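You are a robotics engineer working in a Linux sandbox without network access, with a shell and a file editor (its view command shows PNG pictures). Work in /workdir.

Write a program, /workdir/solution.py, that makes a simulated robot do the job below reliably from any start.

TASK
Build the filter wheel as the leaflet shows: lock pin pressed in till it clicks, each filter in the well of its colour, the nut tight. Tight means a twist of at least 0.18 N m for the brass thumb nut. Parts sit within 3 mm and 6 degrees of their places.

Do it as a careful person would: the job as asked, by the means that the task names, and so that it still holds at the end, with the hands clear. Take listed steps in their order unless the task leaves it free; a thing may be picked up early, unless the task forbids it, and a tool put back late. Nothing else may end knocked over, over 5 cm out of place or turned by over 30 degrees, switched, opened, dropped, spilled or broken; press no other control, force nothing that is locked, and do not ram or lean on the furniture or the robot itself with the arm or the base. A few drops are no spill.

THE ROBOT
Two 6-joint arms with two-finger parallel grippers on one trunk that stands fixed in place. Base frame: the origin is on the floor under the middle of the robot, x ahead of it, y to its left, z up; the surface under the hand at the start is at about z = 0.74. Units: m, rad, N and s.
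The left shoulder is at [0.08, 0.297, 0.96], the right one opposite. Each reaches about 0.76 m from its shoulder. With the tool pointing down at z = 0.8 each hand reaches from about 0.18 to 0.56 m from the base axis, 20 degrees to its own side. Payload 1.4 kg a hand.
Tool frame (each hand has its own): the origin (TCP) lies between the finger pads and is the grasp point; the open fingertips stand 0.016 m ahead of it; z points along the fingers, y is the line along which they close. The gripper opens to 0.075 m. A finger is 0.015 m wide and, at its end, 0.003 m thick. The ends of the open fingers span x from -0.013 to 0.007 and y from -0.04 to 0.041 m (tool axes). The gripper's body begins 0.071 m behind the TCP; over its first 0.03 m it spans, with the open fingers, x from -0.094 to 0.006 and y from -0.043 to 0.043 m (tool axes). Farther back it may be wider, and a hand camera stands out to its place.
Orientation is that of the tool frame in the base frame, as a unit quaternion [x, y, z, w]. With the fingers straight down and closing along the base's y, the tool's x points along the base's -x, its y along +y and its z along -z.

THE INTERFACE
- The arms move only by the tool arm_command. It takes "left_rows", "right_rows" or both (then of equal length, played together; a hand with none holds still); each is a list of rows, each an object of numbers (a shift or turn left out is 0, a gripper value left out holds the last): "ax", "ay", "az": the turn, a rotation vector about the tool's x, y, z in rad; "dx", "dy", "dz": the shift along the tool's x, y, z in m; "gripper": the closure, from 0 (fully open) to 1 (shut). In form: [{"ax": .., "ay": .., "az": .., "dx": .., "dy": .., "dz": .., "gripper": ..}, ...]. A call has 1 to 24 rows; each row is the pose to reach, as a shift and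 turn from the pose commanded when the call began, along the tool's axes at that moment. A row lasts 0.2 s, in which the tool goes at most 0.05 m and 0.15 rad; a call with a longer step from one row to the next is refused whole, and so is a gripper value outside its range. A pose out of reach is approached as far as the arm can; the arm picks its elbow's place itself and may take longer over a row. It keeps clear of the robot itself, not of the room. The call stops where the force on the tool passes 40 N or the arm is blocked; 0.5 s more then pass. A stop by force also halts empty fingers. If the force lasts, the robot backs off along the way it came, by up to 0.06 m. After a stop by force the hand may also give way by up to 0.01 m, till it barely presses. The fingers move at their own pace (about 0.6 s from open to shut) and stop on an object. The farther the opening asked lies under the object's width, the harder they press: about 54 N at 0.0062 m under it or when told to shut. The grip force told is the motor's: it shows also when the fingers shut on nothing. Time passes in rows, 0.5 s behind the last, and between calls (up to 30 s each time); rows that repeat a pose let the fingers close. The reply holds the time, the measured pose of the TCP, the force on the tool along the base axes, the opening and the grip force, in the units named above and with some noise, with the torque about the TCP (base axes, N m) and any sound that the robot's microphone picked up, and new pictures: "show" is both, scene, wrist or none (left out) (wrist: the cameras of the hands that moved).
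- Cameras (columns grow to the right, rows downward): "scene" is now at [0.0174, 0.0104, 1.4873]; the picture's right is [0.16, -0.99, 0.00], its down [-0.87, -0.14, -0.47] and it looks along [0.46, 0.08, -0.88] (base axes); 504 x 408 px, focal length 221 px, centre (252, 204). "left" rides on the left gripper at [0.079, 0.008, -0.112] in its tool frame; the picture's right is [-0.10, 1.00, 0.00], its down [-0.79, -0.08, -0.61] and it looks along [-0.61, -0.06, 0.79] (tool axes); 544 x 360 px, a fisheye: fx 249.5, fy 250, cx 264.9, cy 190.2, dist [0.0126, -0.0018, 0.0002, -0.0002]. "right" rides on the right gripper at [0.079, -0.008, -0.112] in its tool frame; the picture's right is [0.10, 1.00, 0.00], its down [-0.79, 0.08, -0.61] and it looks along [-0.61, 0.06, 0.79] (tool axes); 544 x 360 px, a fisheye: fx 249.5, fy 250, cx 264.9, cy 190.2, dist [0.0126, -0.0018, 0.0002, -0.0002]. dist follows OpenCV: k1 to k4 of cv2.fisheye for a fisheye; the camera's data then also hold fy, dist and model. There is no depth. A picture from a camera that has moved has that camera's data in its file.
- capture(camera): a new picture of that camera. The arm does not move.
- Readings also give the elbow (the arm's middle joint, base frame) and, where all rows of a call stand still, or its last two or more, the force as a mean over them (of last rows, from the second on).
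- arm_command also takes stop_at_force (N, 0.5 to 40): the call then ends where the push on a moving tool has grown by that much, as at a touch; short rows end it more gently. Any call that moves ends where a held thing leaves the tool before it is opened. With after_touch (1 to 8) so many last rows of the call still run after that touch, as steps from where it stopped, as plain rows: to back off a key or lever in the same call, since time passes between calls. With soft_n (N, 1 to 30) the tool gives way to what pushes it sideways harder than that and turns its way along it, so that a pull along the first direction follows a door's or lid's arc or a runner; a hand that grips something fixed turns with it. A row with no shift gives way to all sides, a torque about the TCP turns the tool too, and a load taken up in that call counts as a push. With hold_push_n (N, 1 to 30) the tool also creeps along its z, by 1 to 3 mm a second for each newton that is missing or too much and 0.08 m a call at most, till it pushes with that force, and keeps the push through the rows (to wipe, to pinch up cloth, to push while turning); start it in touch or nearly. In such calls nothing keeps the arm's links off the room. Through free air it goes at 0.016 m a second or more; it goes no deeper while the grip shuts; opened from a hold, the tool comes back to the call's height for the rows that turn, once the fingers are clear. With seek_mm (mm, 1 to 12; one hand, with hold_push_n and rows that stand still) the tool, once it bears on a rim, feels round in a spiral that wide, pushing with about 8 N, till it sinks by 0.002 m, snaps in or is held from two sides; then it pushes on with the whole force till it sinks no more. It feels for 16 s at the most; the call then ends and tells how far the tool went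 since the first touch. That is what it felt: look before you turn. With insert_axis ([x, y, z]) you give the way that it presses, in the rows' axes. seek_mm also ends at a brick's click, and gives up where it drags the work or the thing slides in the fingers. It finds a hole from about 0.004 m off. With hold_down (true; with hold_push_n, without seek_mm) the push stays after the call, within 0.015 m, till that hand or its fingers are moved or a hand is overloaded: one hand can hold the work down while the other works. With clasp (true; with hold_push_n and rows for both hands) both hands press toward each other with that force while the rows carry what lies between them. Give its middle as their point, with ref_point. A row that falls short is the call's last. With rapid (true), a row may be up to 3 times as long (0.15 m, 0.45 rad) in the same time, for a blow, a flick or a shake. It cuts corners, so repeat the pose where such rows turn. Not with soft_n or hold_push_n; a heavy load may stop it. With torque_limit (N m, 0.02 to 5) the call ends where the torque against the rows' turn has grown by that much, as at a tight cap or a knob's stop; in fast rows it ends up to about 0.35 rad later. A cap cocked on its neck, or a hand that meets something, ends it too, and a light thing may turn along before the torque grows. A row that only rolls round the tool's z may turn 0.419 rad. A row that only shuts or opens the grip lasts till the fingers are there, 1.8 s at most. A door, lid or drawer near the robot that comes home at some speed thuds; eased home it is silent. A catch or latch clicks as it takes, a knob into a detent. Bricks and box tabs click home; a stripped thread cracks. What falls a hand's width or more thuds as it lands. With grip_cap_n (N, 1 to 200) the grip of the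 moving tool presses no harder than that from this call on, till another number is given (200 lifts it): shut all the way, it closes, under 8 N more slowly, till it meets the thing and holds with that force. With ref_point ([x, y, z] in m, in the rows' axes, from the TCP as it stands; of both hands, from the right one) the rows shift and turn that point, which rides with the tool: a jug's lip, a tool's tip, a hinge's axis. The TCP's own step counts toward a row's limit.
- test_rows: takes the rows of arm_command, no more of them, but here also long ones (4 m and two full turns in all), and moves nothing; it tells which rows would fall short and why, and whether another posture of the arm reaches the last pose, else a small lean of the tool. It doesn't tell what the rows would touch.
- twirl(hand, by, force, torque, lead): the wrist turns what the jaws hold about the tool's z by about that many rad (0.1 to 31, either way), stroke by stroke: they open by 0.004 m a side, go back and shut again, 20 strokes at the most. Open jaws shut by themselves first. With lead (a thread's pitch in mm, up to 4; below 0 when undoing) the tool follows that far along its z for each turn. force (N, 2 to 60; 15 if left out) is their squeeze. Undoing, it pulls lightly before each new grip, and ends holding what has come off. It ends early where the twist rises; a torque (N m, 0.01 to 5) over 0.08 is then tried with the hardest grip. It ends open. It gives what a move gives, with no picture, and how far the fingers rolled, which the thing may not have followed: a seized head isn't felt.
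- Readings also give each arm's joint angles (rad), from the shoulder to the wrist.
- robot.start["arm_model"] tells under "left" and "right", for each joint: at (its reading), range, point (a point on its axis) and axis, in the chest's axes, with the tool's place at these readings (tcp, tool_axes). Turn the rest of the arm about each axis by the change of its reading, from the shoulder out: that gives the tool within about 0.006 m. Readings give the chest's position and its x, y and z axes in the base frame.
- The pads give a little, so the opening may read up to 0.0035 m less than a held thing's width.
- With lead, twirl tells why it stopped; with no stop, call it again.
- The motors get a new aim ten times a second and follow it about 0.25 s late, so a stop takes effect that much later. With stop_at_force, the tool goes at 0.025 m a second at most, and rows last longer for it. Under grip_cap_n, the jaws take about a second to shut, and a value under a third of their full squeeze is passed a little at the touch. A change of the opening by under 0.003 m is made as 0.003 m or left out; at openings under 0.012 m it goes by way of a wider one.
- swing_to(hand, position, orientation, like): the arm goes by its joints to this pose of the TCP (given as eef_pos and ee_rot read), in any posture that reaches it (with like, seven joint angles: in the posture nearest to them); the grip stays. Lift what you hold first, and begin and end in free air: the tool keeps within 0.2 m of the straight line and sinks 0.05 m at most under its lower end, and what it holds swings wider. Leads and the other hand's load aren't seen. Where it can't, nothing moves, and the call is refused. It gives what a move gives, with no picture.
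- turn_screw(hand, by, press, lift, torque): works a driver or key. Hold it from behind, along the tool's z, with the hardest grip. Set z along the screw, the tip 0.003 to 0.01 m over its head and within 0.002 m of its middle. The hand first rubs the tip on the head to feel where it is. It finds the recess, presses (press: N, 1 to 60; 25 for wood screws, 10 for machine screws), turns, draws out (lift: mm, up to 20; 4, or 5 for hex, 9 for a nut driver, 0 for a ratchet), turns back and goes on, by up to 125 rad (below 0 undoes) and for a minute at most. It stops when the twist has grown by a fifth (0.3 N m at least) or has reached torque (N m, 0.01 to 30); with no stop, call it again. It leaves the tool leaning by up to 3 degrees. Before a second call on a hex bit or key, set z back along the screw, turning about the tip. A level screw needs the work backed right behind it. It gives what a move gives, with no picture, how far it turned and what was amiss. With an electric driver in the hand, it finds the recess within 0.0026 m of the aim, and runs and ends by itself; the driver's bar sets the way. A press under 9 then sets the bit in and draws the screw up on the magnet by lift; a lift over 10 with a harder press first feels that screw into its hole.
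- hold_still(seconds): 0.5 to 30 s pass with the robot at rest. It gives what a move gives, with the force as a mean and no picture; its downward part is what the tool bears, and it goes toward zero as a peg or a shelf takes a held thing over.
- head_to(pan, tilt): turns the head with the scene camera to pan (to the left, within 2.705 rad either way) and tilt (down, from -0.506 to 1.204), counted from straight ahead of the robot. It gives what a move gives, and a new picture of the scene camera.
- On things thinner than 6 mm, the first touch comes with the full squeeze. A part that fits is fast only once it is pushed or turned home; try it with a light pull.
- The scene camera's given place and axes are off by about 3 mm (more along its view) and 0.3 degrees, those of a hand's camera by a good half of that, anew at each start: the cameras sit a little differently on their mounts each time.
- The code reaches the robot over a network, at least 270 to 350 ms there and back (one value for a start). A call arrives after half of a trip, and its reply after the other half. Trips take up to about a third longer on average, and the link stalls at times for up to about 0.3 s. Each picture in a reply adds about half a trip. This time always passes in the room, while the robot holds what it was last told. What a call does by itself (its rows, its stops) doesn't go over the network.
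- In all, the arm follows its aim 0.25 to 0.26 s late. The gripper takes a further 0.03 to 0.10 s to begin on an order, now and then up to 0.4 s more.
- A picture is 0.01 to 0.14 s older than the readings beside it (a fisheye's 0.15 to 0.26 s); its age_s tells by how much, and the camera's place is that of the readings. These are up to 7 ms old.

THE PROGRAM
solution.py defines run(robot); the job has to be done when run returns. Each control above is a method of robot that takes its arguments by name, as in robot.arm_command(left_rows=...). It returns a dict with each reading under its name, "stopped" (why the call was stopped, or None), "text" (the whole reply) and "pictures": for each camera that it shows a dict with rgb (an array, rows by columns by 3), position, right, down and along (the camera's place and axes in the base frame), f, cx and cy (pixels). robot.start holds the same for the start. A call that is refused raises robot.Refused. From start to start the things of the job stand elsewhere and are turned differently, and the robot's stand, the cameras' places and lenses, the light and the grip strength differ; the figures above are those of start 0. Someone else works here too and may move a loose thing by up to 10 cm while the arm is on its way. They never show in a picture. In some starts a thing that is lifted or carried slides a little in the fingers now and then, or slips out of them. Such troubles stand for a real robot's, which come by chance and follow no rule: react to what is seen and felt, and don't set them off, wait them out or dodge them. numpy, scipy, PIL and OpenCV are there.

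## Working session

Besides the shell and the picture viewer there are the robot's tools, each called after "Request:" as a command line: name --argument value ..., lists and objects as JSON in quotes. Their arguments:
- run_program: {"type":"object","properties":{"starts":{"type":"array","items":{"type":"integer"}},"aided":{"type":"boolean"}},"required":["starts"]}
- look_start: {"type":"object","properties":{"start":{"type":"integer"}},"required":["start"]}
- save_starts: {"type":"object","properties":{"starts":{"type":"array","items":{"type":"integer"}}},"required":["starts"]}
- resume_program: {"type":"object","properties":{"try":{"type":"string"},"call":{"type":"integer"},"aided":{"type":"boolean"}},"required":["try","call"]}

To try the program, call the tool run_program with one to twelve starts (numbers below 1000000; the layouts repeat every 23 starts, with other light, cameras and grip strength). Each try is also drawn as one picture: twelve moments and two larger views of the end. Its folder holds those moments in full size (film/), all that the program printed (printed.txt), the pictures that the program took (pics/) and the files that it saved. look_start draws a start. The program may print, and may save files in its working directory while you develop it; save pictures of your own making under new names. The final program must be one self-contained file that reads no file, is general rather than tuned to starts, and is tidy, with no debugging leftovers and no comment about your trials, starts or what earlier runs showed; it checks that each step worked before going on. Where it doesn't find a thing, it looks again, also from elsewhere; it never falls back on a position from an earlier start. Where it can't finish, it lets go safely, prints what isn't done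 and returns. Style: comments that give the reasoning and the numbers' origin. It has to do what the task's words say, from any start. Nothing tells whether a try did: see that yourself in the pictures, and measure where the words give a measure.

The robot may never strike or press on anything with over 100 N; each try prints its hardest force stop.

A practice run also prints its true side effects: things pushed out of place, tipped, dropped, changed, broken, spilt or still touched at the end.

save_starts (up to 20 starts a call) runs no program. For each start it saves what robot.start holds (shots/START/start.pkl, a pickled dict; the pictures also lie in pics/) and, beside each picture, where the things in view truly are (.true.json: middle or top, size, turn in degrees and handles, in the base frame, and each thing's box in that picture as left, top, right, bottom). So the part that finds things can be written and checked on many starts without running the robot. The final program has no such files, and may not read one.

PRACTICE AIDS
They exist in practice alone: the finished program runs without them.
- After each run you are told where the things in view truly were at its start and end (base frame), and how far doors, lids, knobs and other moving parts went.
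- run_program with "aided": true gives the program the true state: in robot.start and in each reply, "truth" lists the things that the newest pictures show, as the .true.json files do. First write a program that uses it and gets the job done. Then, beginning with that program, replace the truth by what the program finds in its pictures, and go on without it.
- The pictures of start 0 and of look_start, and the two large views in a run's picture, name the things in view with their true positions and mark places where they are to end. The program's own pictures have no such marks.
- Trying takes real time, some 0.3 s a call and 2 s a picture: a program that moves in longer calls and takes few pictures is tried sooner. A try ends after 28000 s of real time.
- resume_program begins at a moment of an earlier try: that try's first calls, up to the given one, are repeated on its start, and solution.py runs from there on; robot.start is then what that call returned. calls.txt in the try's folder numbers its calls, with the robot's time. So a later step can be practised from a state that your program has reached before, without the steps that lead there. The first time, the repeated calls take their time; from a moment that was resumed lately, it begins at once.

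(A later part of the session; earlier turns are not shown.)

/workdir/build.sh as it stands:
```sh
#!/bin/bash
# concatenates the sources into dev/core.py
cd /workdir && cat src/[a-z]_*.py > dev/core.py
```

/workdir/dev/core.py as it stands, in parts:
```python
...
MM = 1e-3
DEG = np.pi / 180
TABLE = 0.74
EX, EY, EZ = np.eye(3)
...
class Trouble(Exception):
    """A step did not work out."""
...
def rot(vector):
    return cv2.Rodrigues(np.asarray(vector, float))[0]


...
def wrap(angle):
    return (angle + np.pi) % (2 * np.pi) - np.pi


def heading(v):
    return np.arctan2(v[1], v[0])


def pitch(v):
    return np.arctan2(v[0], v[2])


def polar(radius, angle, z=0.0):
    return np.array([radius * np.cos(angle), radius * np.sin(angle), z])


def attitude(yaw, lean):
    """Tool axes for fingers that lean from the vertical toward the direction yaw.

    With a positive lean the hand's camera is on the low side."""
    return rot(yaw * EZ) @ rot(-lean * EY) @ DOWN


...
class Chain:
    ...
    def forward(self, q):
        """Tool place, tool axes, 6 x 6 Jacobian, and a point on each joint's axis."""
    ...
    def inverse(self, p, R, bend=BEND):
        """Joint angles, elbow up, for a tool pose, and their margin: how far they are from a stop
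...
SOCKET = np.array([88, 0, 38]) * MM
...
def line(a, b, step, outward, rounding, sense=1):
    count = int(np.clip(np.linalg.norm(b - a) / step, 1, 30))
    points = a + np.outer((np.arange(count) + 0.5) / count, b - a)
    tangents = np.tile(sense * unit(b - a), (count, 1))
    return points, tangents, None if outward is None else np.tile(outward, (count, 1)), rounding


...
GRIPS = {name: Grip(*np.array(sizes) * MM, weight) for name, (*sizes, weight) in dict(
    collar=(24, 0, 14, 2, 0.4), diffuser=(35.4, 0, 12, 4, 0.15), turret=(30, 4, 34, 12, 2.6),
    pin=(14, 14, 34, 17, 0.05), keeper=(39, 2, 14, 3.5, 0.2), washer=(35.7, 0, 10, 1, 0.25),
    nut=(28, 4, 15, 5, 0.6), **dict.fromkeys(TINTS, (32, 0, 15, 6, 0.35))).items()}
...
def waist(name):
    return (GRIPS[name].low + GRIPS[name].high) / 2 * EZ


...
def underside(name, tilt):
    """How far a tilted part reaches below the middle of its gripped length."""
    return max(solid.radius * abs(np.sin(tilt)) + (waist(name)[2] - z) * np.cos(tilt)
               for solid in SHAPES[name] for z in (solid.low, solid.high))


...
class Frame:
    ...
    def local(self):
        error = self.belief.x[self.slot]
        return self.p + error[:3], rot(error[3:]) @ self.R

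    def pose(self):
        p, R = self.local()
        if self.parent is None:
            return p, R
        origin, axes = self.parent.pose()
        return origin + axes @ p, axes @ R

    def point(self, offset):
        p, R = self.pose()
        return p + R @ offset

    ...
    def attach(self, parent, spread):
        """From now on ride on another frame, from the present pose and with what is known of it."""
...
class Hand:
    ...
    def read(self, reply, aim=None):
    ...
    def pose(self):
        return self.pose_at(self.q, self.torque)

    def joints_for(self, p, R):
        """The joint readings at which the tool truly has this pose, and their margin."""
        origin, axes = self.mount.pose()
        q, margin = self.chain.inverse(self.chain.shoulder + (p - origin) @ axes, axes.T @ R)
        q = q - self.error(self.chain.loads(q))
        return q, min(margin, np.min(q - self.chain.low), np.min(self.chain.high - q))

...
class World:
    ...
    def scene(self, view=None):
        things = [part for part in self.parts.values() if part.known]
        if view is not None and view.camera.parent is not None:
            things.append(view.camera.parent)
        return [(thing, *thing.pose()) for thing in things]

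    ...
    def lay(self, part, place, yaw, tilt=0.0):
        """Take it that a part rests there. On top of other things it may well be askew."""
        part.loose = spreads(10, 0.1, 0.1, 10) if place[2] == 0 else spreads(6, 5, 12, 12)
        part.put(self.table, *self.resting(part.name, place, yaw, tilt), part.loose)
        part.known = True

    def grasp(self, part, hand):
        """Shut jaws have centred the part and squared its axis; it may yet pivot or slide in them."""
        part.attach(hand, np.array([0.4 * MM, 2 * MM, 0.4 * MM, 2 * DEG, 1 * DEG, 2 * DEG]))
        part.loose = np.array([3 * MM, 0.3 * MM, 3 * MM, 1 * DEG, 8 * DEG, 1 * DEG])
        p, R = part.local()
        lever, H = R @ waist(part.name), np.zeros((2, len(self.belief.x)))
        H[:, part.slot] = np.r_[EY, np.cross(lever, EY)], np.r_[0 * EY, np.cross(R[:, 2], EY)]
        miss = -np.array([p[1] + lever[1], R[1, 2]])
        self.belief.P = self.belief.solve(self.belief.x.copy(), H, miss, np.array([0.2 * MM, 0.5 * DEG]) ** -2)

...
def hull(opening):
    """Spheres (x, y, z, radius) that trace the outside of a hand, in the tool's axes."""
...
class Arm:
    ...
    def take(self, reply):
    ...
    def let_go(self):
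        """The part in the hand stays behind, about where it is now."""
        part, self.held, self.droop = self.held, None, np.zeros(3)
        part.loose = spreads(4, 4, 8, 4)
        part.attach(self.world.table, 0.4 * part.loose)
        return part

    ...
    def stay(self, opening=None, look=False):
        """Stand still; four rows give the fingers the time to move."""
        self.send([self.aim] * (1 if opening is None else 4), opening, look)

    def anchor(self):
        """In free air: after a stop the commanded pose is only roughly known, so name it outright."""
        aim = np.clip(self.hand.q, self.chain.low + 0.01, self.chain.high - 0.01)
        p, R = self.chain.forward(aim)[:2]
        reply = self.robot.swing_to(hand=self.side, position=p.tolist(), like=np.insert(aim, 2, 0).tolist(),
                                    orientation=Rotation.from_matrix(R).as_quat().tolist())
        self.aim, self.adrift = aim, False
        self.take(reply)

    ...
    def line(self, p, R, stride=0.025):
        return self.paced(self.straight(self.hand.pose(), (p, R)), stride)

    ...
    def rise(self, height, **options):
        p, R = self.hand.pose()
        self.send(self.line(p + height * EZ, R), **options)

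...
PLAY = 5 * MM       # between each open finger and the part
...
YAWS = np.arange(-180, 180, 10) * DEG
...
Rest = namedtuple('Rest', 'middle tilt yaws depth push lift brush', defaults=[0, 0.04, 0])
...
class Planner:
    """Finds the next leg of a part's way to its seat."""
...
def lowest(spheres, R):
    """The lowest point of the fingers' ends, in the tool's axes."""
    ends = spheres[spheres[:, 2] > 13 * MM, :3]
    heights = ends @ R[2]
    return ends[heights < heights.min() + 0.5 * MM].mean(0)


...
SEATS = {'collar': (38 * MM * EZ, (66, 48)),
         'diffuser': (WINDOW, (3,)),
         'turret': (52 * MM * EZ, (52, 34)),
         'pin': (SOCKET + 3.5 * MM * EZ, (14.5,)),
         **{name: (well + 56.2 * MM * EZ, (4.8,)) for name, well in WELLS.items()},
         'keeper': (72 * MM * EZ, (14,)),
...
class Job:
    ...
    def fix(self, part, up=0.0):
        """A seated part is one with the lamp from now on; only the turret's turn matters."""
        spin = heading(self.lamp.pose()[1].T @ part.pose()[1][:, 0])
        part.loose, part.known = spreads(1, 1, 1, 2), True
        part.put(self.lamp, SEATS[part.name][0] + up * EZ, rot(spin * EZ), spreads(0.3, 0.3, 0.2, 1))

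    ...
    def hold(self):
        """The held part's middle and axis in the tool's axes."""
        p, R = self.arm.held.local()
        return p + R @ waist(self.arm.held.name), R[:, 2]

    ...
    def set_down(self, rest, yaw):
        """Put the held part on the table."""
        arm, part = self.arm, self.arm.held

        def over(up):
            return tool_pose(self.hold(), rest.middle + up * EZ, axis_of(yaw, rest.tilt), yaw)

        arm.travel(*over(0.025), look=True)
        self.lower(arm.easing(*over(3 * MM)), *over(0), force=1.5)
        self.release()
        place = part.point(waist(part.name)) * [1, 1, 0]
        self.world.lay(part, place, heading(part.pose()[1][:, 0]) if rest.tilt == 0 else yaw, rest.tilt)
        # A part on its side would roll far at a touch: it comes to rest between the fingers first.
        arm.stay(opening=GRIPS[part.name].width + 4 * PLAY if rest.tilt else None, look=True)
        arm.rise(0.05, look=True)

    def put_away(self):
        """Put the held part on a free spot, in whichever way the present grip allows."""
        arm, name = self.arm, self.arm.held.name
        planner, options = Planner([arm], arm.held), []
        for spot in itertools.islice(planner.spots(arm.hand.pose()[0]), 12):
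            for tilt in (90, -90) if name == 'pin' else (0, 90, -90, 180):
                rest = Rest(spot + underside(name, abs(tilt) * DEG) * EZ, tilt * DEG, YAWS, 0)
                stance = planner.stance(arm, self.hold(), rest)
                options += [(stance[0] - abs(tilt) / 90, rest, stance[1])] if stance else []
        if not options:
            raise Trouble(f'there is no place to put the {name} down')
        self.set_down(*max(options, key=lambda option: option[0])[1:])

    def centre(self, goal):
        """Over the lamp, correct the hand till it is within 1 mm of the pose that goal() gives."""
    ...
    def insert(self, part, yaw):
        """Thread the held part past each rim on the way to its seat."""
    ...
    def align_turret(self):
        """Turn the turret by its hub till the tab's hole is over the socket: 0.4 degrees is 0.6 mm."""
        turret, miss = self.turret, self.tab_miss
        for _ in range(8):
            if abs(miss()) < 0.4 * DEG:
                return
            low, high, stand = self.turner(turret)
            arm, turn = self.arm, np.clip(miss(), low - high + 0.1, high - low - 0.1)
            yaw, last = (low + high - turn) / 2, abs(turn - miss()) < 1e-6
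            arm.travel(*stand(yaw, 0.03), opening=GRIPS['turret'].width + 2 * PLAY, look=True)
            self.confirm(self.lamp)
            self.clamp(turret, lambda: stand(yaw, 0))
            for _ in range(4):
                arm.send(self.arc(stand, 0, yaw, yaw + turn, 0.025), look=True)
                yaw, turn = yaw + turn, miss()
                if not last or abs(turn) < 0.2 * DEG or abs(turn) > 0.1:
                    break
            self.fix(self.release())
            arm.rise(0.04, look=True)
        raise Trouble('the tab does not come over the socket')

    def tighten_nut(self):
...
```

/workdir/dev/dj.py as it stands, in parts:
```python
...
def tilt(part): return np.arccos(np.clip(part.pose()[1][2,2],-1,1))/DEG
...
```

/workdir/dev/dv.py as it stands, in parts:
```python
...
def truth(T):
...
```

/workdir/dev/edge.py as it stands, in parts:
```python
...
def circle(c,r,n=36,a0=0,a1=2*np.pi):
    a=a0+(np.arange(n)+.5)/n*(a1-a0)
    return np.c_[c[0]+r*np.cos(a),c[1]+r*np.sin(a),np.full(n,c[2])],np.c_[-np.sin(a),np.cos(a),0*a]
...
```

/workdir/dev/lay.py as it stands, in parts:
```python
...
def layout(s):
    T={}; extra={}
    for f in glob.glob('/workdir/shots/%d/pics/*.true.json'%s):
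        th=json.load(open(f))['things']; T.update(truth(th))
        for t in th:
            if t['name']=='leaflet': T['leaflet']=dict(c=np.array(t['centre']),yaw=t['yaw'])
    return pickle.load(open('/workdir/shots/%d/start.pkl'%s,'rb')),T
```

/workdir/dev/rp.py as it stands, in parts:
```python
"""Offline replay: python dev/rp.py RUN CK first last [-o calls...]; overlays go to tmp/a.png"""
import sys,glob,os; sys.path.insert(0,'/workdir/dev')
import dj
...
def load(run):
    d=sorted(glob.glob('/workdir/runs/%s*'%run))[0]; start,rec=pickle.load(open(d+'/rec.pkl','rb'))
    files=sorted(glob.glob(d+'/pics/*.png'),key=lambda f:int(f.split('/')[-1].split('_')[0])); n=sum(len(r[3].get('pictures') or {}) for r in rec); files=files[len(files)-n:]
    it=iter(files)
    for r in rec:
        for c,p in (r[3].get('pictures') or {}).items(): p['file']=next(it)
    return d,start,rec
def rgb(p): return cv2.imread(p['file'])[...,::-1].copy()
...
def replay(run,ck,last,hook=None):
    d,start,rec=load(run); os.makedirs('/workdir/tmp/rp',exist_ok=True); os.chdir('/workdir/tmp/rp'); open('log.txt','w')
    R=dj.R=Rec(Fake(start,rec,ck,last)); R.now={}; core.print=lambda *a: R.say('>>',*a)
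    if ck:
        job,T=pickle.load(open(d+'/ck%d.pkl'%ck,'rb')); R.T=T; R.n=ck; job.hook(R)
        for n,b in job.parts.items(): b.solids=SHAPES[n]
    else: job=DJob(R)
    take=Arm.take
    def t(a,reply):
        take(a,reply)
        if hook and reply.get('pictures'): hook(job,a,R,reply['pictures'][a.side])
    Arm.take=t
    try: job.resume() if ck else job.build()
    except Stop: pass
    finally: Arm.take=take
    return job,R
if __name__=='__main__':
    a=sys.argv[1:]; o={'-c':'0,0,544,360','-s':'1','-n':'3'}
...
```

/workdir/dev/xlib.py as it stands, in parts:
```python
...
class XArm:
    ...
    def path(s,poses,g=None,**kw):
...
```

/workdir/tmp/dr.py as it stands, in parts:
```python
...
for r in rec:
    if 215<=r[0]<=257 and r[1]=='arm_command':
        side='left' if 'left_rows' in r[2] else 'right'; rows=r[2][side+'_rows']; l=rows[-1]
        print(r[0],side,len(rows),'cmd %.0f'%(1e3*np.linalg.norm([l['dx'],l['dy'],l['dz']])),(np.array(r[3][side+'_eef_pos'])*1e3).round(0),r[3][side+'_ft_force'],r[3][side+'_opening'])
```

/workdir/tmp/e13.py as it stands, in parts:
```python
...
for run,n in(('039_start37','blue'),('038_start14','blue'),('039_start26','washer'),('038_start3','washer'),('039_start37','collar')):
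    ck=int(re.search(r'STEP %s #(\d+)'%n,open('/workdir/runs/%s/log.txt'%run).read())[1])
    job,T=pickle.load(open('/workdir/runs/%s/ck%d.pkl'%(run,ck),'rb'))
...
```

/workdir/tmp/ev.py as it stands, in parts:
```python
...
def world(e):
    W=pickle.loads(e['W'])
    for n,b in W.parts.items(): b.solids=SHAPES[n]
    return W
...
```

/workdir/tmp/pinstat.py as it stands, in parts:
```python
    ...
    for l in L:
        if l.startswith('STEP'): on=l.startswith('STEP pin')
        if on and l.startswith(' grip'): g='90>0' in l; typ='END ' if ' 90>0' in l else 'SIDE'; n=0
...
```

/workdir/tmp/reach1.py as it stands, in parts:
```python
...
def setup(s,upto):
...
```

```bash
cd /workdir && cat > tmp/pinrep.py <<'E'
"""Scripted replay of the pin's last carry, with variants of the filter."""
import sys,glob,re; sys.path.insert(0,'/workdir/dev')
from rp import *
def case(run):
    L=open(glob.glob('/workdir/runs/%s/log.txt'%run)[0]).read().split('\n'); ck=None
    for i,l in enumerate(L):
        if l.startswith('STEP'): ck=int(l.split('#')[1].split()[0]); pin=l.startswith('STEP pin')
        if l.startswith(' grip') and pin and '90>0' in l:
            low=[int(x.split('#')[1].split()[0]) for x in L[i:] if x.startswith('  lower')]
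            held=[int(x.split('#')[1].split()[0]) for x in L[i:] if x.startswith('  held')]
            return ck,held[0],low[0],low[1],'END' if ' 90>0' in l else 'SIDE'
def go(run,variant):
    ck,held,l1,l2,typ=case(run); d,start,rec=load(run+'/'); job,T=pickle.load(open(d+'/ck%d.pkl'%ck,'rb')); job.turret=job.parts['turret']; pin=job.parts['pin']
    out=[]
    for n,name,kw,r in rec:
        if n<=ck or n>l2: continue
        T.update(truth(r.get('truth') or []))
        if name!='arm_command':
            if name=='swing_to': a=job.arms[kw['hand']=='right']; a.aim=a.hand.q.copy()
            continue
        side='left' if 'left_rows' in kw else 'right'; a=job.arms[side=='right']; w=kw[side+'_rows'][-1]
        p,Rr=a.chain.forward(a.aim)[:2]; a.aim=a.chain.inverse(p+Rr@[w['dx'],w['dy'],w['dz']],Rr@rot([w['ax'],w['ay'],w['az']]),0)[0]
        r=dict(r)
        if r.get('pictures'): r['pictures']={c:{**p,'rgb':rgb(p)} for c,p in r['pictures'].items()}
        a.take(r)
        if kw[side+'_rows'][0].get('gripper')==1:
            if n==held-1: variant(job.world,pin,a.hand); a.held=pin; p0=pitch(-pin.local()[1][:,2])
            else: job.world.grasp(job.turret,a.hand); a.held=job.turret
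        elif a.held is job.turret and 'gripper' in kw[side+'_rows'][0]: job.fix(a.let_go())
        if n==held-5 and r.get('pictures'): pass
        if n in (l1-2,l1,l2) and a.held and 'pin' in T:
            tr=rot(-T['lamp']['yaw']*DEG*EZ)@(T['pin']['c']-T['lamp']['c'])-SOCKET
            be=(centre(pin)-job.lamp.point(SOCKET))@job.lamp.pose()[1]; tip=(pin.pose()[0]-job.lamp.point(SOCKET))@job.lamp.pose()[1]
            out.append([wrap(pitch(-pin.local()[1][:,2])-p0)/DEG,dj.tilt(pin),T['pin']['tilt'],*((be-tr)[:2]*1e3),*(tip[:2]*1e3)])
    return typ,np.array(out)
def A(W,pin,hand): W.grasp(pin,hand)
def B(W,pin,hand):
    att=pin.attach; pin.attach=lambda parent,spread: att(parent,spread*[1,1,1,1,.3,1]); W.grasp(pin,hand); del pin.attach; pin.loose[4]=1*DEG
if __name__=='__main__':
    runs=[f.split('/')[-2] for f in sorted(glob.glob('/workdir/runs/03[589]*/log.txt'))]
    k=int(sys.argv[1]); res={}
    for run in runs[k::2]:
        try:
            for v in (A,B):
                typ,o=go(run,v); res[run,v.__name__]=typ,o
                print(run,typ,v.__name__,*[' drift %5.1f bel %.1f true %d err %4.1f %4.1f |'%tuple(x[:5]) for x in o],'tip %4.1f %4.1f'%tuple(o[-1,5:]) if len(o) else '',flush=True)
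        except Exception as e: print(run,'skip',repr(e))
    pickle.dump(res,open('/workdir/tmp/pinrep%d.pkl'%k,'wb'))
E
sed -i "s#'/workdir/runs/%s\*'%run#('/workdir/runs/%s*'%run if not run.endswith('/') else '/workdir/runs/'+run[:-1])#" dev/rp.py
export OMP_NUM_THREADS=1; (python tmp/pinrep.py 0 > tmp/o0.txt 2>&1 &  python tmp/pinrep.py 1 > tmp/o1.txt 2>&1; wait); cat tmp/o0.txt tmp/o1.txt | sort -k2,2 -s
```

```text
035_start0 END A  drift  -2.6 bel 2.8 true 1 err  0.1 -0.4 |  drift  -4.8 bel 1.8 true 0 err  0.4 -0.2 |  drift  -5.5 bel 0.5 true 2 err -0.2 -0.6 | tip  1.0 -0.7
035_start0 END B  drift  -0.2 bel 0.4 true 1 err -0.1 -0.1 |  drift  -0.5 bel 2.6 true 0 err  0.1  0.5 |  drift  -0.7 bel 4.4 true 2 err -0.5  0.3 | tip -0.5  1.1
035_start11 END A  drift  -1.9 bel 4.1 true 2 err -0.0  0.3 |  drift  -3.0 bel 0.3 true 3 err  0.5 -0.2 |  drift  -3.3 bel 0.2 true 4 err  0.7 -0.1 | tip  1.4 -0.3
035_start11 END B  drift   0.0 bel 2.2 true 2 err -0.1  0.4 |  drift  -0.1 bel 2.7 true 3 err -0.2  0.4 |  drift   0.0 bel 3.1 true 4 err -0.2  0.5 | tip -0.3  0.8
035_start13 END A  drift  -3.5 bel 3.3 true 0 err  0.9  0.5 |  drift  -4.2 bel 0.4 true 3 err  0.4  0.5 |  drift  -4.4 bel 0.7 true 4 err  0.4 -0.3 | tip  0.4  0.5
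035_start13 END B  drift  -0.1 bel 0.3 true 0 err  1.3  0.8 |  drift  -0.1 bel 4.0 true 3 err  0.8  0.8 |  drift  -0.1 bel 4.9 true 4 err  0.7 -0.2 | tip -0.2 -0.4
035_start16 END A  drift  -3.0 bel 2.1 true 1 err -0.4 -0.7 |  drift  -2.8 bel 0.4 true 2 err -0.1 -1.3 |  drift  -2.7 bel 0.9 true 3 err  0.0 -1.3 | tip  1.1 -0.5
035_start16 END B  drift  -0.2 bel 1.3 true 1 err -0.8 -0.1 |  drift  -0.4 bel 2.7 true 2 err -0.5 -0.3 |  drift  -0.5 bel 3.0 true 3 err -0.3 -0.1 | tip  0.3  1.2
038_start18 END A  drift  -2.2 bel 3.4 true 1 err  1.0  0.0 |  drift  -2.6 bel 0.4 true 3 err -0.1 -0.0 |  drift  -2.6 bel 0.3 true 3 err -0.2 -0.1 | tip  0.8 -0.1
038_start18 END B  drift  -0.0 bel 1.4 true 1 err  0.5  0.1 |  drift  -0.1 bel 2.2 true 3 err -0.9  0.1 |  drift  -0.0 bel 2.8 true 3 err -0.9  0.1 | tip -0.7  0.1
038_start21 END A  drift  -2.7 bel 3.7 true 1 err -0.7 -0.3 |  drift  -3.1 bel 0.5 true 2 err -0.2  0.3 |  drift  -3.0 bel 0.4 true 3 err -0.2 -0.4 | tip -0.0  0.5
038_start21 END B  drift  -0.0 bel 1.0 true 1 err -1.2 -0.9 |  drift  -0.2 bel 2.4 true 2 err -0.8 -0.2 |  drift  -0.3 bel 3.0 true 3 err -0.8 -0.9 | tip -1.1 -0.6
039_start31 END A  drift  -2.4 bel 0.2 true 2 err  0.6  1.0 |  drift  -2.3 bel 0.4 true 3 err  1.0  1.0 |  drift  -2.2 bel 0.5 true 3 err  1.0  1.0 | tip  1.0  0.1
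039_start31 END B  drift  -0.4 bel 1.9 true 2 err  0.4  1.5 |  drift  -0.5 bel 1.9 true 3 err  0.8  1.5 |  drift  -0.5 bel 2.1 true 3 err  0.8  1.4 | tip  0.7  1.0
035_start15 END A  drift   0.2 bel 2.2 true 3 err -0.2 -0.9 |  drift  -0.2 bel 0.0 true 0 err  0.1 -1.1 |  drift  -0.6 bel 0.7 true 1 err  0.5 -1.0 | tip  0.1 -1.0
035_start15 END B  drift   0.1 bel 2.3 true 3 err  0.0 -0.9 |  drift   0.1 bel 0.3 true 0 err  0.1 -1.2 |  drift   0.0 bel 1.3 true 1 err  0.4 -1.2 | tip -0.2 -1.3
035_start17 END A  drift  -0.7 bel 2.0 true 2 err -0.1 -0.8 |  drift  -2.5 bel 0.7 true 1 err -0.3 -0.4 |  drift  -2.7 bel 0.0 true 2 err -0.2 -0.2 | tip  0.9 -0.2
035_start17 END B  drift   0.2 bel 1.4 true 2 err -0.2 -0.6 |  drift   0.0 bel 1.9 true 1 err -1.2 -0.4 |  drift  -0.0 bel 2.6 true 2 err -0.9 -0.3 | tip -0.6 -0.6
035_start8 END A  drift  -2.4 bel 3.7 true 1 err -0.4 -0.5 |  drift  -4.0 bel 0.7 true 2 err  0.3  0.9 |  drift  -4.2 bel 0.3 true 3 err -0.5  0.8 | tip  0.5 -0.2
035_start8 END B  drift   0.2 bel 1.2 true 1 err -0.5 -0.7 |  drift   0.3 bel 3.8 true 2 err  0.2  0.3 |  drift   0.4 bel 4.6 true 3 err -0.7  0.2 | tip -0.4  0.3
038_start14 END A  drift  -1.4 bel 2.9 true 2 err -0.7 -0.3 |  drift  -2.0 bel 0.4 true 2 err -0.3 -0.2 |  drift  -2.2 bel 0.2 true 2 err -0.3 -0.3 | tip  0.7 -0.2
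038_start14 END B  drift   0.0 bel 1.6 true 2 err -1.0 -0.3 |  drift  -0.1 bel 2.3 true 2 err -0.8 -0.4 |  drift  -0.1 bel 2.0 true 2 err -0.9 -0.6 | tip -0.4 -0.7
038_start19 END A  drift  -1.9 bel 3.5 true 2 err  0.7  0.5 |  drift  -3.1 bel 0.7 true 2 err  0.9  0.9 |  drift  -3.3 bel 0.1 true 3 err  1.2  0.8 | tip  1.1 -0.7
038_start19 END B  drift   0.2 bel 1.5 true 2 err  0.8  0.3 |  drift  -0.1 bel 2.6 true 2 err  0.8  0.7 |  drift  -0.0 bel 3.4 true 3 err  1.1  0.4 | tip  0.7 -0.2
038_start20 END A  drift  -1.6 bel 3.5 true 2 err  0.4 -0.5 |  drift  -2.3 bel 0.8 true 2 err  0.4 -1.2 |  drift  -2.2 bel 0.3 true 3 err  0.6 -1.3 | tip  0.6 -0.7
038_start20 END B  drift   0.1 bel 1.9 true 2 err  0.6 -0.3 |  drift  -0.4 bel 1.3 true 2 err  0.5 -0.4 |  drift  -0.6 bel 1.9 true 3 err  0.8 -0.5 | tip  0.3  0.3
039_start37 END A  drift  -1.4 bel 2.4 true 1 err  0.0  0.3 |  drift  -1.9 bel 0.2 true 2 err -0.6 -0.2 |  drift  -1.9 bel 0.1 true 2 err -0.6 -0.2 | tip  0.4 -0.2
039_start37 END B  drift   0.0 bel 1.0 true 1 err -0.2  0.3 |  drift  -0.2 bel 1.6 true 2 err -1.0 -0.4 |  drift  -0.3 bel 1.6 true 2 err -1.0 -0.4 | tip -0.4 -0.5
035_start4 SIDE A  drift  -1.7 bel 0.5 true 1 err -1.1  0.4 |  drift  -1.1 bel 0.4 true 0 err -0.9  0.5 |  drift  -1.9 bel 0.7 true 1 err -0.9 -0.4 | tip  0.2  0.2
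035_start4 SIDE B  drift  -0.1 bel 1.1 true 1 err -0.8  0.7 |  drift  -0.3 bel 0.6 true 0 err -0.7  0.8 |  drift  -0.3 bel 0.9 true 1 err -0.6 -0.0 | tip  0.3  0.3
035_start7 SIDE A  drift   1.1 bel 0.7 true 1 err  0.2 -0.3 |  drift   0.1 bel 0.3 true 0 err  0.4  0.8 |  drift   1.0 bel 0.9 true 0 err  0.2  0.5 | tip  0.3  0.3
035_start7 SIDE B  drift   0.4 bel 0.6 true 1 err  0.4 -0.0 |  drift   0.4 bel 0.2 true 0 err  0.4  0.8 |  drift   0.5 bel 0.5 true 0 err  0.4  0.7 | tip  0.3  0.3
038_start10 SIDE A  drift   1.4 bel 0.6 true 1 err  0.8  1.0 |  drift   1.9 bel 0.7 true 3 err  0.1  1.4 |  drift   1.8 bel 0.1 true 3 err  0.1  1.4 | tip  0.1 -0.2
038_start10 SIDE B  drift   0.6 bel 0.9 true 1 err  0.6  0.8 |  drift   1.0 bel 0.2 true 3 err -0.1  1.2 |  drift   1.2 bel 0.5 true 3 err -0.1  1.2 | tip  0.1 -0.2
038_start2 SIDE A  drift  -2.9 bel 0.8 true 1 err  1.3  0.4 |  drift  -1.5 bel 0.7 true 1 err  0.4  0.2 |  drift  -1.6 bel 1.0 true 1 err  0.8  0.6 | tip  1.2  0.8
038_start2 SIDE B  drift  -0.1 bel 2.2 true 1 err  0.7 -0.1 |  drift  -0.1 bel 2.1 true 1 err  0.1 -0.1 |  drift  -0.1 bel 1.0 true 1 err  0.4  0.3 | tip  1.2  0.8
038_start3 SIDE A  drift   1.2 bel 1.1 true 3 err  0.7  0.1 |  drift   2.7 bel 0.2 true 3 err  0.2 -0.1 |  drift   2.2 bel 0.5 true 3 err  0.1 -0.3 | tip -0.3 -0.1
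038_start3 SIDE B  drift   0.5 bel 1.8 true 3 err  0.6 -0.1 |  drift   0.9 bel 1.6 true 3 err -0.1 -0.6 |  drift   1.2 bel 1.6 true 3 err -0.1 -0.6 | tip -0.4 -0.1
038_start5 SIDE A  drift   0.1 bel 1.6 true 1 err  0.5  1.7 |  drift   1.5 bel 1.4 true 1 err  1.6  2.9 |  drift   0.3 bel 1.6 true 3 err -0.0  0.7 | tip  0.1  0.2
038_start5 SIDE B  drift  -0.0 bel 1.5 true 1 err  0.5  1.7 |  drift   0.1 bel 0.7 true 1 err  1.5  2.5 |  drift   0.0 bel 1.8 true 3 err -0.0  0.7 | tip  0.1  0.2
039_start23 SIDE A  drift   1.4 bel 1.3 true 0 err  0.5  1.1 |  drift   0.3 bel 0.5 true 3 err -0.5  1.0 |  drift   1.4 bel 1.1 true 2 err -0.3  0.3 | tip -0.4  0.0
039_start23 SIDE B  drift   0.6 bel 0.5 true 0 err  0.4  0.9 |  drift   0.7 bel 0.1 true 3 err -0.4  1.1 |  drift   0.7 bel 0.5 true 2 err -0.4  0.1 | tip -0.4  0.0
039_start25 SIDE A  drift  -3.4 bel 1.3 true 2 err  0.4 -0.3 |  drift  -1.2 bel 0.1 true 1 err  0.9 -0.4 |  drift  -1.4 bel 0.6 true 1 err  1.1 -0.2 | tip  0.5 -0.0
039_start25 SIDE B  drift  -0.1 bel 2.1 true 2 err -0.3 -0.9 |  drift  -0.1 bel 1.0 true 1 err  0.7 -0.7 |  drift  -0.1 bel 0.8 true 1 err  0.8 -0.5 | tip  0.5 -0.1
039_start29 SIDE A  drift  -2.6 bel 0.9 true 2 err -0.1 -1.5 |  drift  -2.1 bel 0.6 true 1 err -0.3 -1.4 |  drift  -1.0 bel 0.9 true 2 err -0.1 -1.0 | tip  0.0  0.3
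039_start29 SIDE B  drift  -0.3 bel 1.4 true 2 err  0.2 -0.9 |  drift  -0.5 bel 1.1 true 1 err -0.0 -1.1 |  drift  -0.6 bel 1.4 true 2 err  0.0 -0.9 | tip  0.0  0.3
035_start1 SIDE A  drift  -0.6 bel 0.6 true 1 err -0.2 -0.8 |  drift  -0.3 bel 0.9 true 1 err -0.5 -0.5 |  drift   0.3 bel 0.6 true 1 err -0.6 -0.6 | tip -0.1 -0.1
035_start1 SIDE B  drift  -0.2 bel 1.0 true 1 err -0.3 -0.8 |  drift  -0.2 bel 0.9 true 1 err -0.5 -0.5 |  drift  -0.1 bel 0.2 true 1 err -0.5 -0.7 | tip -0.1 -0.1
035_start12 SIDE A  drift   1.5 bel 0.6 true 2 err  0.1 -0.6 |  drift   1.7 bel 1.6 true 1 err  0.6 -1.0 |  drift   1.1 bel 0.7 true 2 err  0.2 -0.5 | tip  0.9 -0.1
035_start12 SIDE B  drift   0.4 bel 1.3 true 2 err -0.1 -0.3 |  drift   0.6 bel 0.6 true 1 err  0.4 -0.8 |  drift   0.8 bel 1.0 true 2 err  0.1 -0.4 | tip  0.9 -0.1
035_start6 SIDE A  drift   0.9 bel 0.7 true 2 err  0.2 -0.0 |  drift   1.5 bel 0.7 true 2 err  0.8 -0.5 |  drift   1.0 bel 0.9 true 2 err  0.7 -0.5 | tip  0.1  0.2
035_start6 SIDE B  drift   0.4 bel 1.2 true 2 err  0.2 -0.2 |  drift   0.8 bel 1.3 true 2 err  0.7 -0.7 |  drift   1.0 bel 0.9 true 2 err  0.7 -0.6 | tip  0.1  0.1
038_start22 SIDE A  drift  -3.1 bel 1.7 true 1 err  0.4  0.7 |  drift  -2.6 bel 0.7 true 2 err  0.1  0.2 |  drift  -2.7 bel 0.9 true 2 err  0.0  0.4 | tip -0.4  0.9
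038_start22 SIDE B  drift  -0.1 bel 1.4 true 1 err -0.1  1.4 |  drift  -0.2 bel 1.7 true 2 err -0.4  0.8 |  drift  -0.2 bel 1.7 true 2 err -0.5  1.0 | tip -0.4  1.0
038_start4 SIDE A  drift  -2.7 bel 1.2 true 2 err -1.2 -1.2 |  drift  -2.0 bel 0.7 true 1 err -1.5 -1.1 |  drift  -0.9 bel 0.9 true 2 err -1.1 -0.6 | tip -0.3 -0.3
038_start4 SIDE B  drift  -0.1 bel 1.5 true 2 err -0.7 -0.7 |  drift  -0.2 bel 1.2 true 1 err -1.1 -0.7 |  drift  -0.2 bel 1.6 true 2 err -1.0 -0.6 | tip -0.3 -0.4
038_start9 SIDE A  drift  -3.3 bel 1.1 true 2 err  0.0  0.3 |  drift  -1.8 bel 0.6 true 1 err  0.3  0.7 |  drift  -1.9 bel 0.7 true 1 err  0.2  0.8 | tip -0.3  0.8
038_start9 SIDE B  drift  -0.1 bel 2.1 true 2 err -0.4  1.1 |  drift  -0.2 bel 1.3 true 1 err  0.1  1.2 |  drift  -0.2 bel 1.4 true 1 err -0.0  1.2 | tip -0.3  0.8
039_start24 SIDE A  drift  -1.1 bel 0.2 true 1 err -0.4 -0.4 |  drift  -1.3 bel 0.5 true 2 err -0.4 -0.5 |  drift  -1.7 bel 0.4 true 1 err -0.2 -0.6 | tip  0.0  0.1
039_start24 SIDE B  drift  -0.2 bel 0.7 true 1 err -0.7 -0.2 |  drift  -0.2 bel 1.6 true 2 err -0.6 -0.3 |  drift  -0.2 bel 1.0 true 1 err -0.5 -0.4 | tip  0.1  0.1
039_start26 SIDE A  drift   1.3 bel 0.4 true 0 err  0.8  0.3 |  drift   1.4 bel 0.0 true 1 err  1.1  1.1 |  drift   1.5 bel 0.1 true 3 err  0.6 -0.1 | tip  0.0 -0.0
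039_start26 SIDE B  drift   0.6 bel 0.4 true 0 err  0.7  0.1 |  drift   1.0 bel 0.4 true 1 err  1.1  0.9 |  drift   1.1 bel 0.4 true 3 err  0.5 -0.2 | tip  0.1 -0.1
039_start30 SIDE A  drift  -3.0 bel 0.5 true 3 err  1.0  2.1 |  drift  -1.9 bel 0.1 true 4 err  0.5  0.6 |  drift  -2.5 bel 1.1 true 4 err  0.4  0.6 | tip -0.7 -1.2
039_start30 SIDE B  drift  -0.2 bel 3.3 true 3 err  0.7  1.4 |  drift  -0.3 bel 1.7 true 4 err  0.3  0.3 |  drift  -0.4 bel 1.0 true 4 err  0.2  0.1 | tip -0.7 -1.1
```

```bash
cd /workdir && cat > tmp/e15.py <<'E'
import sys; sys.path.insert(0,'/workdir/tmp'); from ed import *
sub('c_vision','''        part.attach(hand, np.array([0.4 * MM, 2 * MM, 0.4 * MM, 2 * DEG, 1 * DEG, 2 * DEG]))
        part.loose = np.array([3 * MM, 0.3 * MM, 3 * MM, 1 * DEG, 8 * DEG, 1 * DEG])
''','''        # The pin is too light to pivot, and blur makes its small head look turned by some degrees.
        pivot = 0.15 * DEG if part.name == 'pin' else 1 * DEG
        part.attach(hand, np.array([0.4 * MM, 2 * MM, 0.4 * MM, 2 * DEG, pivot, 2 * DEG]))
        part.loose = np.array([3 * MM, 0.3 * MM, 3 * MM, 1 * DEG, 8 * pivot, 1 * DEG])
''')
sub('f_job','''        place = part.point(waist(part.name)) * [1, 1, 0]
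        self.world.lay(part, place, heading(part.pose()[1][:, 0]) if rest.tilt == 0 else yaw, rest.tilt)
        # A part on its side would roll far at a touch: it comes to rest between the fingers first.
        arm.stay(opening=GRIPS[part.name].width + 4 * PLAY if rest.tilt else None, look=True)
''','''        place, tilt = part.point(waist(part.name)) * [1, 1, 0], round(rest.tilt / (90 * DEG)) * 90 * DEG
        self.world.lay(part, place, yaw if tilt else heading(part.pose()[1][:, 0]), tilt)
        # A part on its side would roll far at a touch: it comes to rest between the fingers first.
        arm.stay(opening=GRIPS[part.name].width + 4 * PLAY if tilt else None, look=True)
''')
sub('f_job','''        """Put the held part on a free spot, in whichever way the present grip allows."""
        arm, name = self.arm, self.arm.held.name
        planner, options = Planner([arm], arm.held), []
        for spot in itertools.islice(planner.spots(arm.hand.pose()[0]), 12):
            for tilt in (90, -90) if name == 'pin' else (0, 90, -90, 180):
                rest = Rest(spot + underside(name, abs(tilt) * DEG) * EZ, tilt * DEG, YAWS, 0)
                stance = planner.stance(arm, self.hold(), rest)
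                options += [(stance[0] - abs(tilt) / 90, rest, stance[1])] if stance else []
        if not options:
            raise Trouble(f'there is no place to put the {name} down')
        self.set_down(*max(options, key=lambda option: option[0])[1:])
''','''        """Put the held part on a free spot, in whichever way the present grip allows. If need be it
        comes down askew, on an edge, and settles as the fingers open."""
        arm, name = self.arm, self.arm.held.name
        planner, options = Planner([arm], arm.held), []
        spots = list(itertools.islice(planner.spots(arm.hand.pose()[0]), 16))
        for askew in (0, 8, -8, 16, -16, 28, -28, 40, -40):
            for spot, level in itertools.product(spots, (90, -90) if name == 'pin' else (0, 90, -90, 180)):
                tilt = (level + askew) * DEG
                rest = Rest(spot + underside(name, tilt) * EZ, tilt, YAWS, 0)
                stance = planner.stance(arm, self.hold(), rest)
                options += [(stance[0] - abs(level) / 90, rest, stance[1])] if stance else []
            if options:
                return self.set_down(*max(options, key=lambda option: option[0])[1:])
        raise Trouble(f'there is no place to put the {name} down')
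''')
sub('f_job','''        arm.rise(0.04, look=True)

    def recover''','''        arm.rise(np.clip(TABLE + 0.2 - arm.hand.pose()[0][2], 0, 0.04), look=True)

    def recover''')
E
python tmp/e15.py && ./build.sh; ls shots/83 shots/83/pics; ls runs/050_start83/
```

```text
shots/83:
pics
start.pkl

shots/83/pics:
000_left.json
000_left.png
000_left.true.json
000_right.json
000_right.png
000_right.true.json
000_scene.json
000_scene.png
000_scene.true.json
calls.txt
film
film.png
pics
printed.txt
solution.py
```

Request:
look_start --start 83

```text
t: 0.0
left_eef_pos: [0.2832, 0.4338, 1.0008]
left_ee_rot: [-0.002, 1.0, 0.008, 0.001]
left_ft_force: [0.5, 0.5, 0.2]
left_ft_torque: [0.05, 0.02, -0.02]
left_opening: 0.075
left_finger_force: 0.0
left_joint angles: [-0.459, 0.096, 0.0, 1.644, 1.395, 1.585, -0.456]
left_elbow: [0.1009, 0.32, 1.223]
right_eef_pos: [0.2376, -0.4879, 1.0027]
right_ee_rot: [0.002, 1.0, -0.006, 0.0]
right_ft_force: [1.4, 0.0, 0.8]
right_ft_torque: [0.03, -0.02, -0.02]
right_opening: 0.075
right_finger_force: 0.0
right_joint angles: [-0.696, 0.066, 0.0, 1.669, 1.4, 1.581, -0.695]
right_elbow: [0.089, -0.324, 1.2229]
chest position: [0.0001, 0.0001, 0.9599]
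chest axes: [[1.0, -0.0004, 0.0], [0.0004, 1.0, 0.0], [0.0, 0.0, 1.0]]
head pan, tilt: [0.188, 1.164]
pictures: runs/056_start83/pics/000_scene.png, runs/056_start83/pics/000_right.png, runs/056_start83/pics/000_left.png
```

View /workdir/runs/056_start83/pics/000_scene.png

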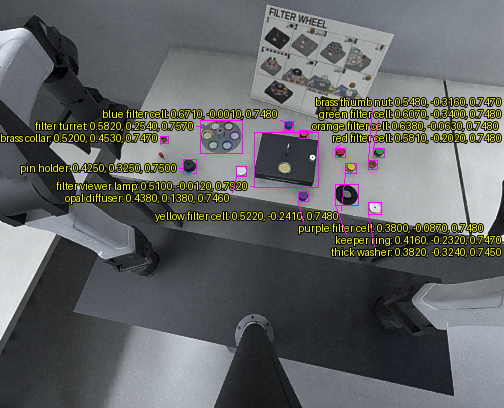

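```bash
cd /workdir && cat > tmp/map.py <<'E'
import sys; sys.path.insert(0,'/workdir/tmp')
from reach1 import *
def draw(job,extra=()):
    S=1100; im=np.full((700,1000,3),235,np.uint8); P=lambda p:(int(600-p[1]*S),int(700-(p[0]-.25)*S))
    for b,p,R in job.world.scene():
        if b.name=='floor': continue
        for s in b.solids:
            col=tuple(int(255*min(c,1)**.45) for c in s.colour[::-1])
            if isinstance(s,Tube): cv2.circle(im,P(p+R@s.middle),int(s.radius*S),col,-1)
            elif b.name=='lamp': cv2.fillPoly(im,[np.array([P(p+R@np.array(c)*MM) for c in((-100,-88,0),(104,-88,0),(104,88,0),(-100,88,0))])],col)
        if b.name=='leaflet': cv2.line(im,P(p+R@[0,.212,0]),P(p+R@[0,-.212,0]),(0,0,0),3)
    for pts,col in extra:
        for q in pts: cv2.circle(im,P(q),1,col,-1)
    return im
if __name__=='__main__':
    job,T=setup(14,'blue'); print({k:(v['c'],v['yaw']) for k,v in T.items() if k in('lamp','blue','leaflet')}); cv2.imwrite('/workdir/tmp/a.png',draw(job))
E
python tmp/map.py; cat dev/lay.py
```

```text
{'lamp': (array([ 0.51, -0.01,  0.79]), -90.0), 'blue': (array([ 0.67, -0.  ,  0.75]), -174.0)}
from dv import *
import json,glob
def layout(s):
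    T={}; extra={}
    for f in glob.glob('/workdir/shots/%d/pics/*.true.json'%s):
        th=json.load(open(f))['things']; T.update(truth(th))
        for t in th:
            if t['name']=='leaflet': T['leaflet']=dict(c=np.array(t['centre']),yaw=t['yaw'])
    return pickle.load(open('/workdir/shots/%d/start.pkl'%s,'rb')),T
```

View /workdir/tmp/a.png

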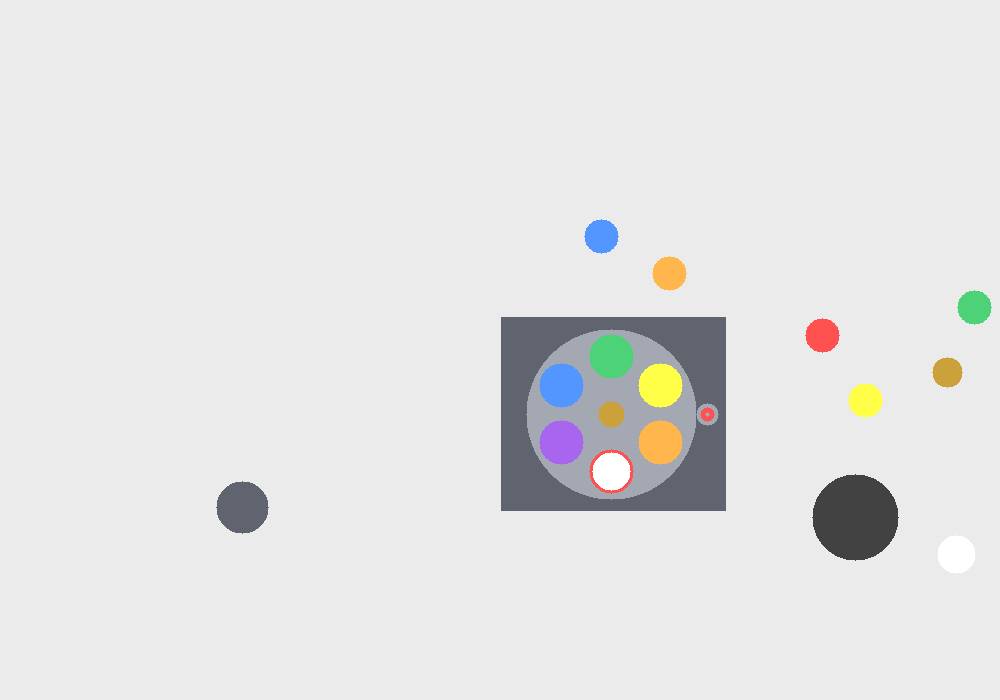

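```bash
cd /workdir && grep -c SLIDE runs/0[3-4]*/log.txt | grep -v ':0'; cat > tmp/far.py <<'E'
import sys; sys.path.insert(0,'/workdir/tmp')
from reach1 import *
for s in range(23):
    start,T=layout(s); sh=[np.array([.08,.297]),np.array([.08,-.297])]
    far=sorted([(min(np.linalg.norm(v['c'][:2]-a) for a in sh),k,v['c'][:2]) for k,v in T.items() if k in SEATS],key=lambda t:-t[0])[:2]
    print(s,'lamp',T['lamp']['c'][:2],T['lamp']['yaw'],*['%.3f %s %s'%f for f in far],'leaf',T.get('leaflet',{}).get('c'))
E
python tmp/far.py
```

```text
runs/032_start14/log.txt:13
runs/032_start3/log.txt:3
runs/038_start14/log.txt:4
runs/038_start3/log.txt:3
runs/039_start23/log.txt:1
runs/039_start26/log.txt:2
runs/039_start37/log.txt:4
0 lamp [0.46 0.14] -90.0 0.640 nut [ 0.7  -0.15] 0.553 green [ 0.63 -0.21] leaf None
1 lamp [0.44 0.21] -95.0 0.553 purple [0.56 0.02] 0.521 red [0.59 0.22] leaf None
2 lamp [0.47 0.12] 169.0 0.631 purple [ 0.68 -0.09] 0.534 yellow [ 0.57 -0.08] leaf None
3 lamp [0.53 0.07] -84.0 0.691 washer [ 0.76 -0.16] 0.668 blue [ 0.68 -0.01] leaf None
4 lamp [0.53 0.04] -91.0 0.617 washer [ 0.7  -0.32] 0.585 yellow [ 0.66 -0.21] leaf None
5 lamp [0.44 0.12] -178.0 0.566 orange [0.59 0.04] 0.550 blue [ 0.6  -0.11] leaf None
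6 lamp [0.52 0.1 ] -95.0 0.593 washer [ 0.67 -0.2 ] 0.537 nut [ 0.6  -0.15] leaf None
7 lamp [0.4  0.24] 179.0 0.538 orange [0.59 0.14] 0.533 turret [0.55 0.54] leaf None
8 lamp [0.46 0.14] -90.0 0.595 nut [ 0.6  -0.01] 0.592 washer [0.62 0.05] leaf None
9 lamp [0.42 0.13] 153.0 0.505 purple [ 0.54 -0.09] 0.474 nut [ 0.48 -0.05] leaf None
10 lamp [0.52 0.04] -91.0 0.623 keeper [ 0.7  -0.31] 0.567 blue [ 0.64 -0.19] leaf None
11 lamp [ 0.52 -0.01] 109.0 0.542 nut [ 0.62 -0.3 ] 0.473 red [ 0.55 -0.25] leaf None
12 lamp [0.54 0.18] -7.0 0.614 turret [0.67 0.46] 0.594 purple [ 0.67 -0.29] leaf None
13 lamp [0.43 0.24] 178.0 0.659 purple [ 0.71 -0.12] 0.591 turret [0.63 0.51] leaf None
14 lamp [ 0.51 -0.01] -90.0 0.661 blue [ 0.67 -0.  ] 0.605 orange [ 0.64 -0.06] leaf None
15 lamp [0.54 0.02] -107.0 0.661 orange [ 0.74 -0.26] 0.603 blue [ 0.68 -0.28] leaf None
16 lamp [0.48 0.11] -93.0 0.589 washer [ 0.61 -0.04] 0.571 orange [0.64 0.17] leaf None
17 lamp [0.46 0.14] -90.0 0.614 orange [0.63 0.02] 0.581 turret [0.63 0.48] leaf None
18 lamp [0.46 0.17] 92.0 0.553 purple [ 0.59 -0.09] 0.528 washer [0.6  0.24] leaf None
19 lamp [0.5  0.16] -89.0 0.543 red [ 0.56 -0.04] 0.469 turret [0.54 0.4 ] leaf None
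20 lamp [0.48 0.12] -89.0 0.555 orange [0.61 0.15] 0.510 red [ 0.55 -0.1 ] leaf None
21 lamp [0.48 0.14] 176.0 0.664 orange [ 0.73 -0.16] 0.631 yellow [ 0.64 -0.01] leaf None
22 lamp [0.46 0.07] 152.0 0.653 nut [ 0.68 -0.03] 0.480 blue [ 0.53 -0.12] leaf None
```

```bash
cd /workdir && for r in 038_start3 039_start23 039_start26; do echo == $r; ./L $r | grep -A4 -B1 SLIDE | cut -c1-190; done; grep -h "leaflet middle" -o -r runs/04*/printed.txt | head -2; grep -l leaflet shots/*/pics/*.true.json | head
```

```text
== 038_start3
STEP washer #318 err [-1.  2. -2.]
 SLIDE right [-0.04 -0.    0.  ] {'c': array([ 0.76, -0.16,  0.74]), 'yaw': -62.0, 'tilt': 0, 'z': [0.74, 0.75]}
  slid [-0.4  1.7 -2.3] {'c': array([ 0.75, -0.16,  0.74]), 'yaw': -64.0, 'tilt': 0, 'z': [0.74, 0.75]}
STEP washer #331 err [-0.  2. -2.]
 SLIDE right [-0.04 -0.    0.  ] {'c': array([ 0.75, -0.16,  0.74]), 'yaw': -64.0, 'tilt': 0, 'z': [0.74, 0.75]}
  slid [ 0.6  1.8 -2.3] {'c': array([ 0.75, -0.16,  0.74]), 'yaw': -64.0, 'tilt': 0, 'z': [0.74, 0.75]}
STEP washer #342 err [ 1.  2. -2.]
 SLIDE right [-0.04 -0.    0.  ] {'c': array([ 0.75, -0.16,  0.74]), 'yaw': -64.0, 'tilt': 0, 'z': [0.74, 0.75]}
  slid [-0.3  1.7 -2.1] {'c': array([ 0.71, -0.17,  0.74]), 'yaw': -59.0, 'tilt': 0, 'z': [0.74, 0.75]}
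STEP washer #353 err [-0.  2. -2.]
 grip right merit 1.4 tilt 0>0 to [0.53 0.07 0.83]
  held #361 lean 50 open 34.3 agr 0.68 err [ 0.3  1.  -1.8] tilt 1 true 0
== 039_start23
  confirm #81 pin 0.62 [ 51.1 254.   -0.6]
 SLIDE left [ 0.01  0.01 -0.  ] [-0.08 -0.06  0.  ] {'c': array([0.33, 0.2 , 0.75]), 'yaw': -86.0, 'tilt': 90, 'z': [0.74, 0.754]}
  confirm #91 pin 0.30 [-22.7 198.2  -0.6]
>> Setback: the pin is not where it was
RECOVER #91 the pin is not where it was
 LOCATE pin {'c': array([0.33, 0.2 , 0.75]), 'yaw': -86.0, 'tilt': 90, 'z': [0.74, 0.754]}
== 039_start26
STEP washer #248 err [ 2. -0.  1.]
 SLIDE right [ 0.  0. -0.] [-0.04 -0.    0.  ] {'c': array([ 0.76, -0.16,  0.74]), 'yaw': -62.0, 'tilt': 0, 'z': [0.74, 0.75]}
  slid [ 3.3 -0.2  1. ] {'c': array([ 0.75, -0.16,  0.74]), 'yaw': -63.0, 'tilt': 0, 'z': [0.74, 0.75]}
STEP washer #261 err [ 3. -0.  1.]
 SLIDE right [ 0.  0. -0.] [-0.04 -0.    0.  ] {'c': array([ 0.75, -0.16,  0.74]), 'yaw': -63.0, 'tilt': 0, 'z': [0.74, 0.75]}
  slid [ 2.2 -0.4  1. ] {'c': array([ 0.72, -0.16,  0.74]), 'yaw': -62.0, 'tilt': 0, 'z': [0.74, 0.75]}
STEP washer #272 err [ 2. -0.  1.]
 grip right merit 1.3 tilt 0>0 to [0.53 0.07 0.83]
  held #280 lean 50 open 34.0 agr 0.73 err [ 2.3 -0.1  1. ] tilt 1 true 0
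```

```bash
cd /workdir && cat > tmp/reach2.py <<'E'
import sys; sys.path.insert(0,'/workdir/tmp')
from reach1 import *
job,T=setup(3,'washer'); W=job.world; arm=job.arms[1]; w=job.parts['washer']; sph=hull(0); c=w.pose()[0]; print(c, np.linalg.norm((c-arm.chain.shoulder)[:2]))
h=heading(c-arm.chain.shoulder)
for lean in range(30,86,5):
    row=[]
    for roll in range(-120,121,30):
        R=attitude(h,lean*DEG)@rot(roll*DEG*EZ); best=0
        for r in np.arange(.6,.8,.002):
            p=arm.chain.shoulder*[1,1,0]+polar(r,h,TABLE+.005)-R@lowest(sph,R)
            if min(arm.hand.joints_for(p+up*EZ,R)[1] for up in(0,.03))>.02: best=r
        low=np.min((p+sph[:,:3]@R.T)[:,2]-sph[:,3])-TABLE
        row.append('%4.0f/%3.0f'%(best*1e3,low*1e3))
    print(lean,*row)
E
python tmp/reach2.py; grep -h -o "leaflet middle[^;]*" -r runs/*/printed.txt | head -3
```

```text
[ 0.76 -0.16  0.74] 0.7112412129341212
30  634/  5  648/  5  626/  5  610/  5  606/  5  610/  5  626/  5  648/  5  634/  5
35  618/  5  668/  5  646/  5  632/  5  628/  5  632/  5  646/  5  668/  5  618/  5
40    0/  5  686/  5  666/  5  654/  5  650/  5  654/  5  666/  5  686/  5    0/  5
45    0/ -2  702/  5  686/  5  674/  5  670/  5  674/  5  686/  5  702/  5    0/ -2
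50    0/-11  716/  5  702/  5  692/  5  690/  5  692/  5  702/  5  716/  5    0/-11
55    0/-20  728/  5  716/  5  708/  0  706/ -6  708/  0  716/  5  728/  5    0/-20
60    0/-29  736/  5  728/  5  722/-13  720/-19  722/-13  728/  5  736/  5    0/-29
65    0/-37  744/ -2  738/ -2  734/-26  732/-32  734/-26  738/ -2  744/ -2    0/-37
70    0/-45  748/ -9  746/-14  744/-38  742/-45  744/-38  746/-14  748/ -9    0/-45
75    0/-53  748/-16  748/-26  750/-51  750/-58  750/-51  748/-26  748/-16    0/-53
80    0/-60  746/-22  750/-38  752/-63  754/-71  752/-63  750/-38  746/-22    0/-60
85    0/-67  740/-33  748/-50  754/-75  754/-83  754/-75  748/-50  740/-33    0/-67
```

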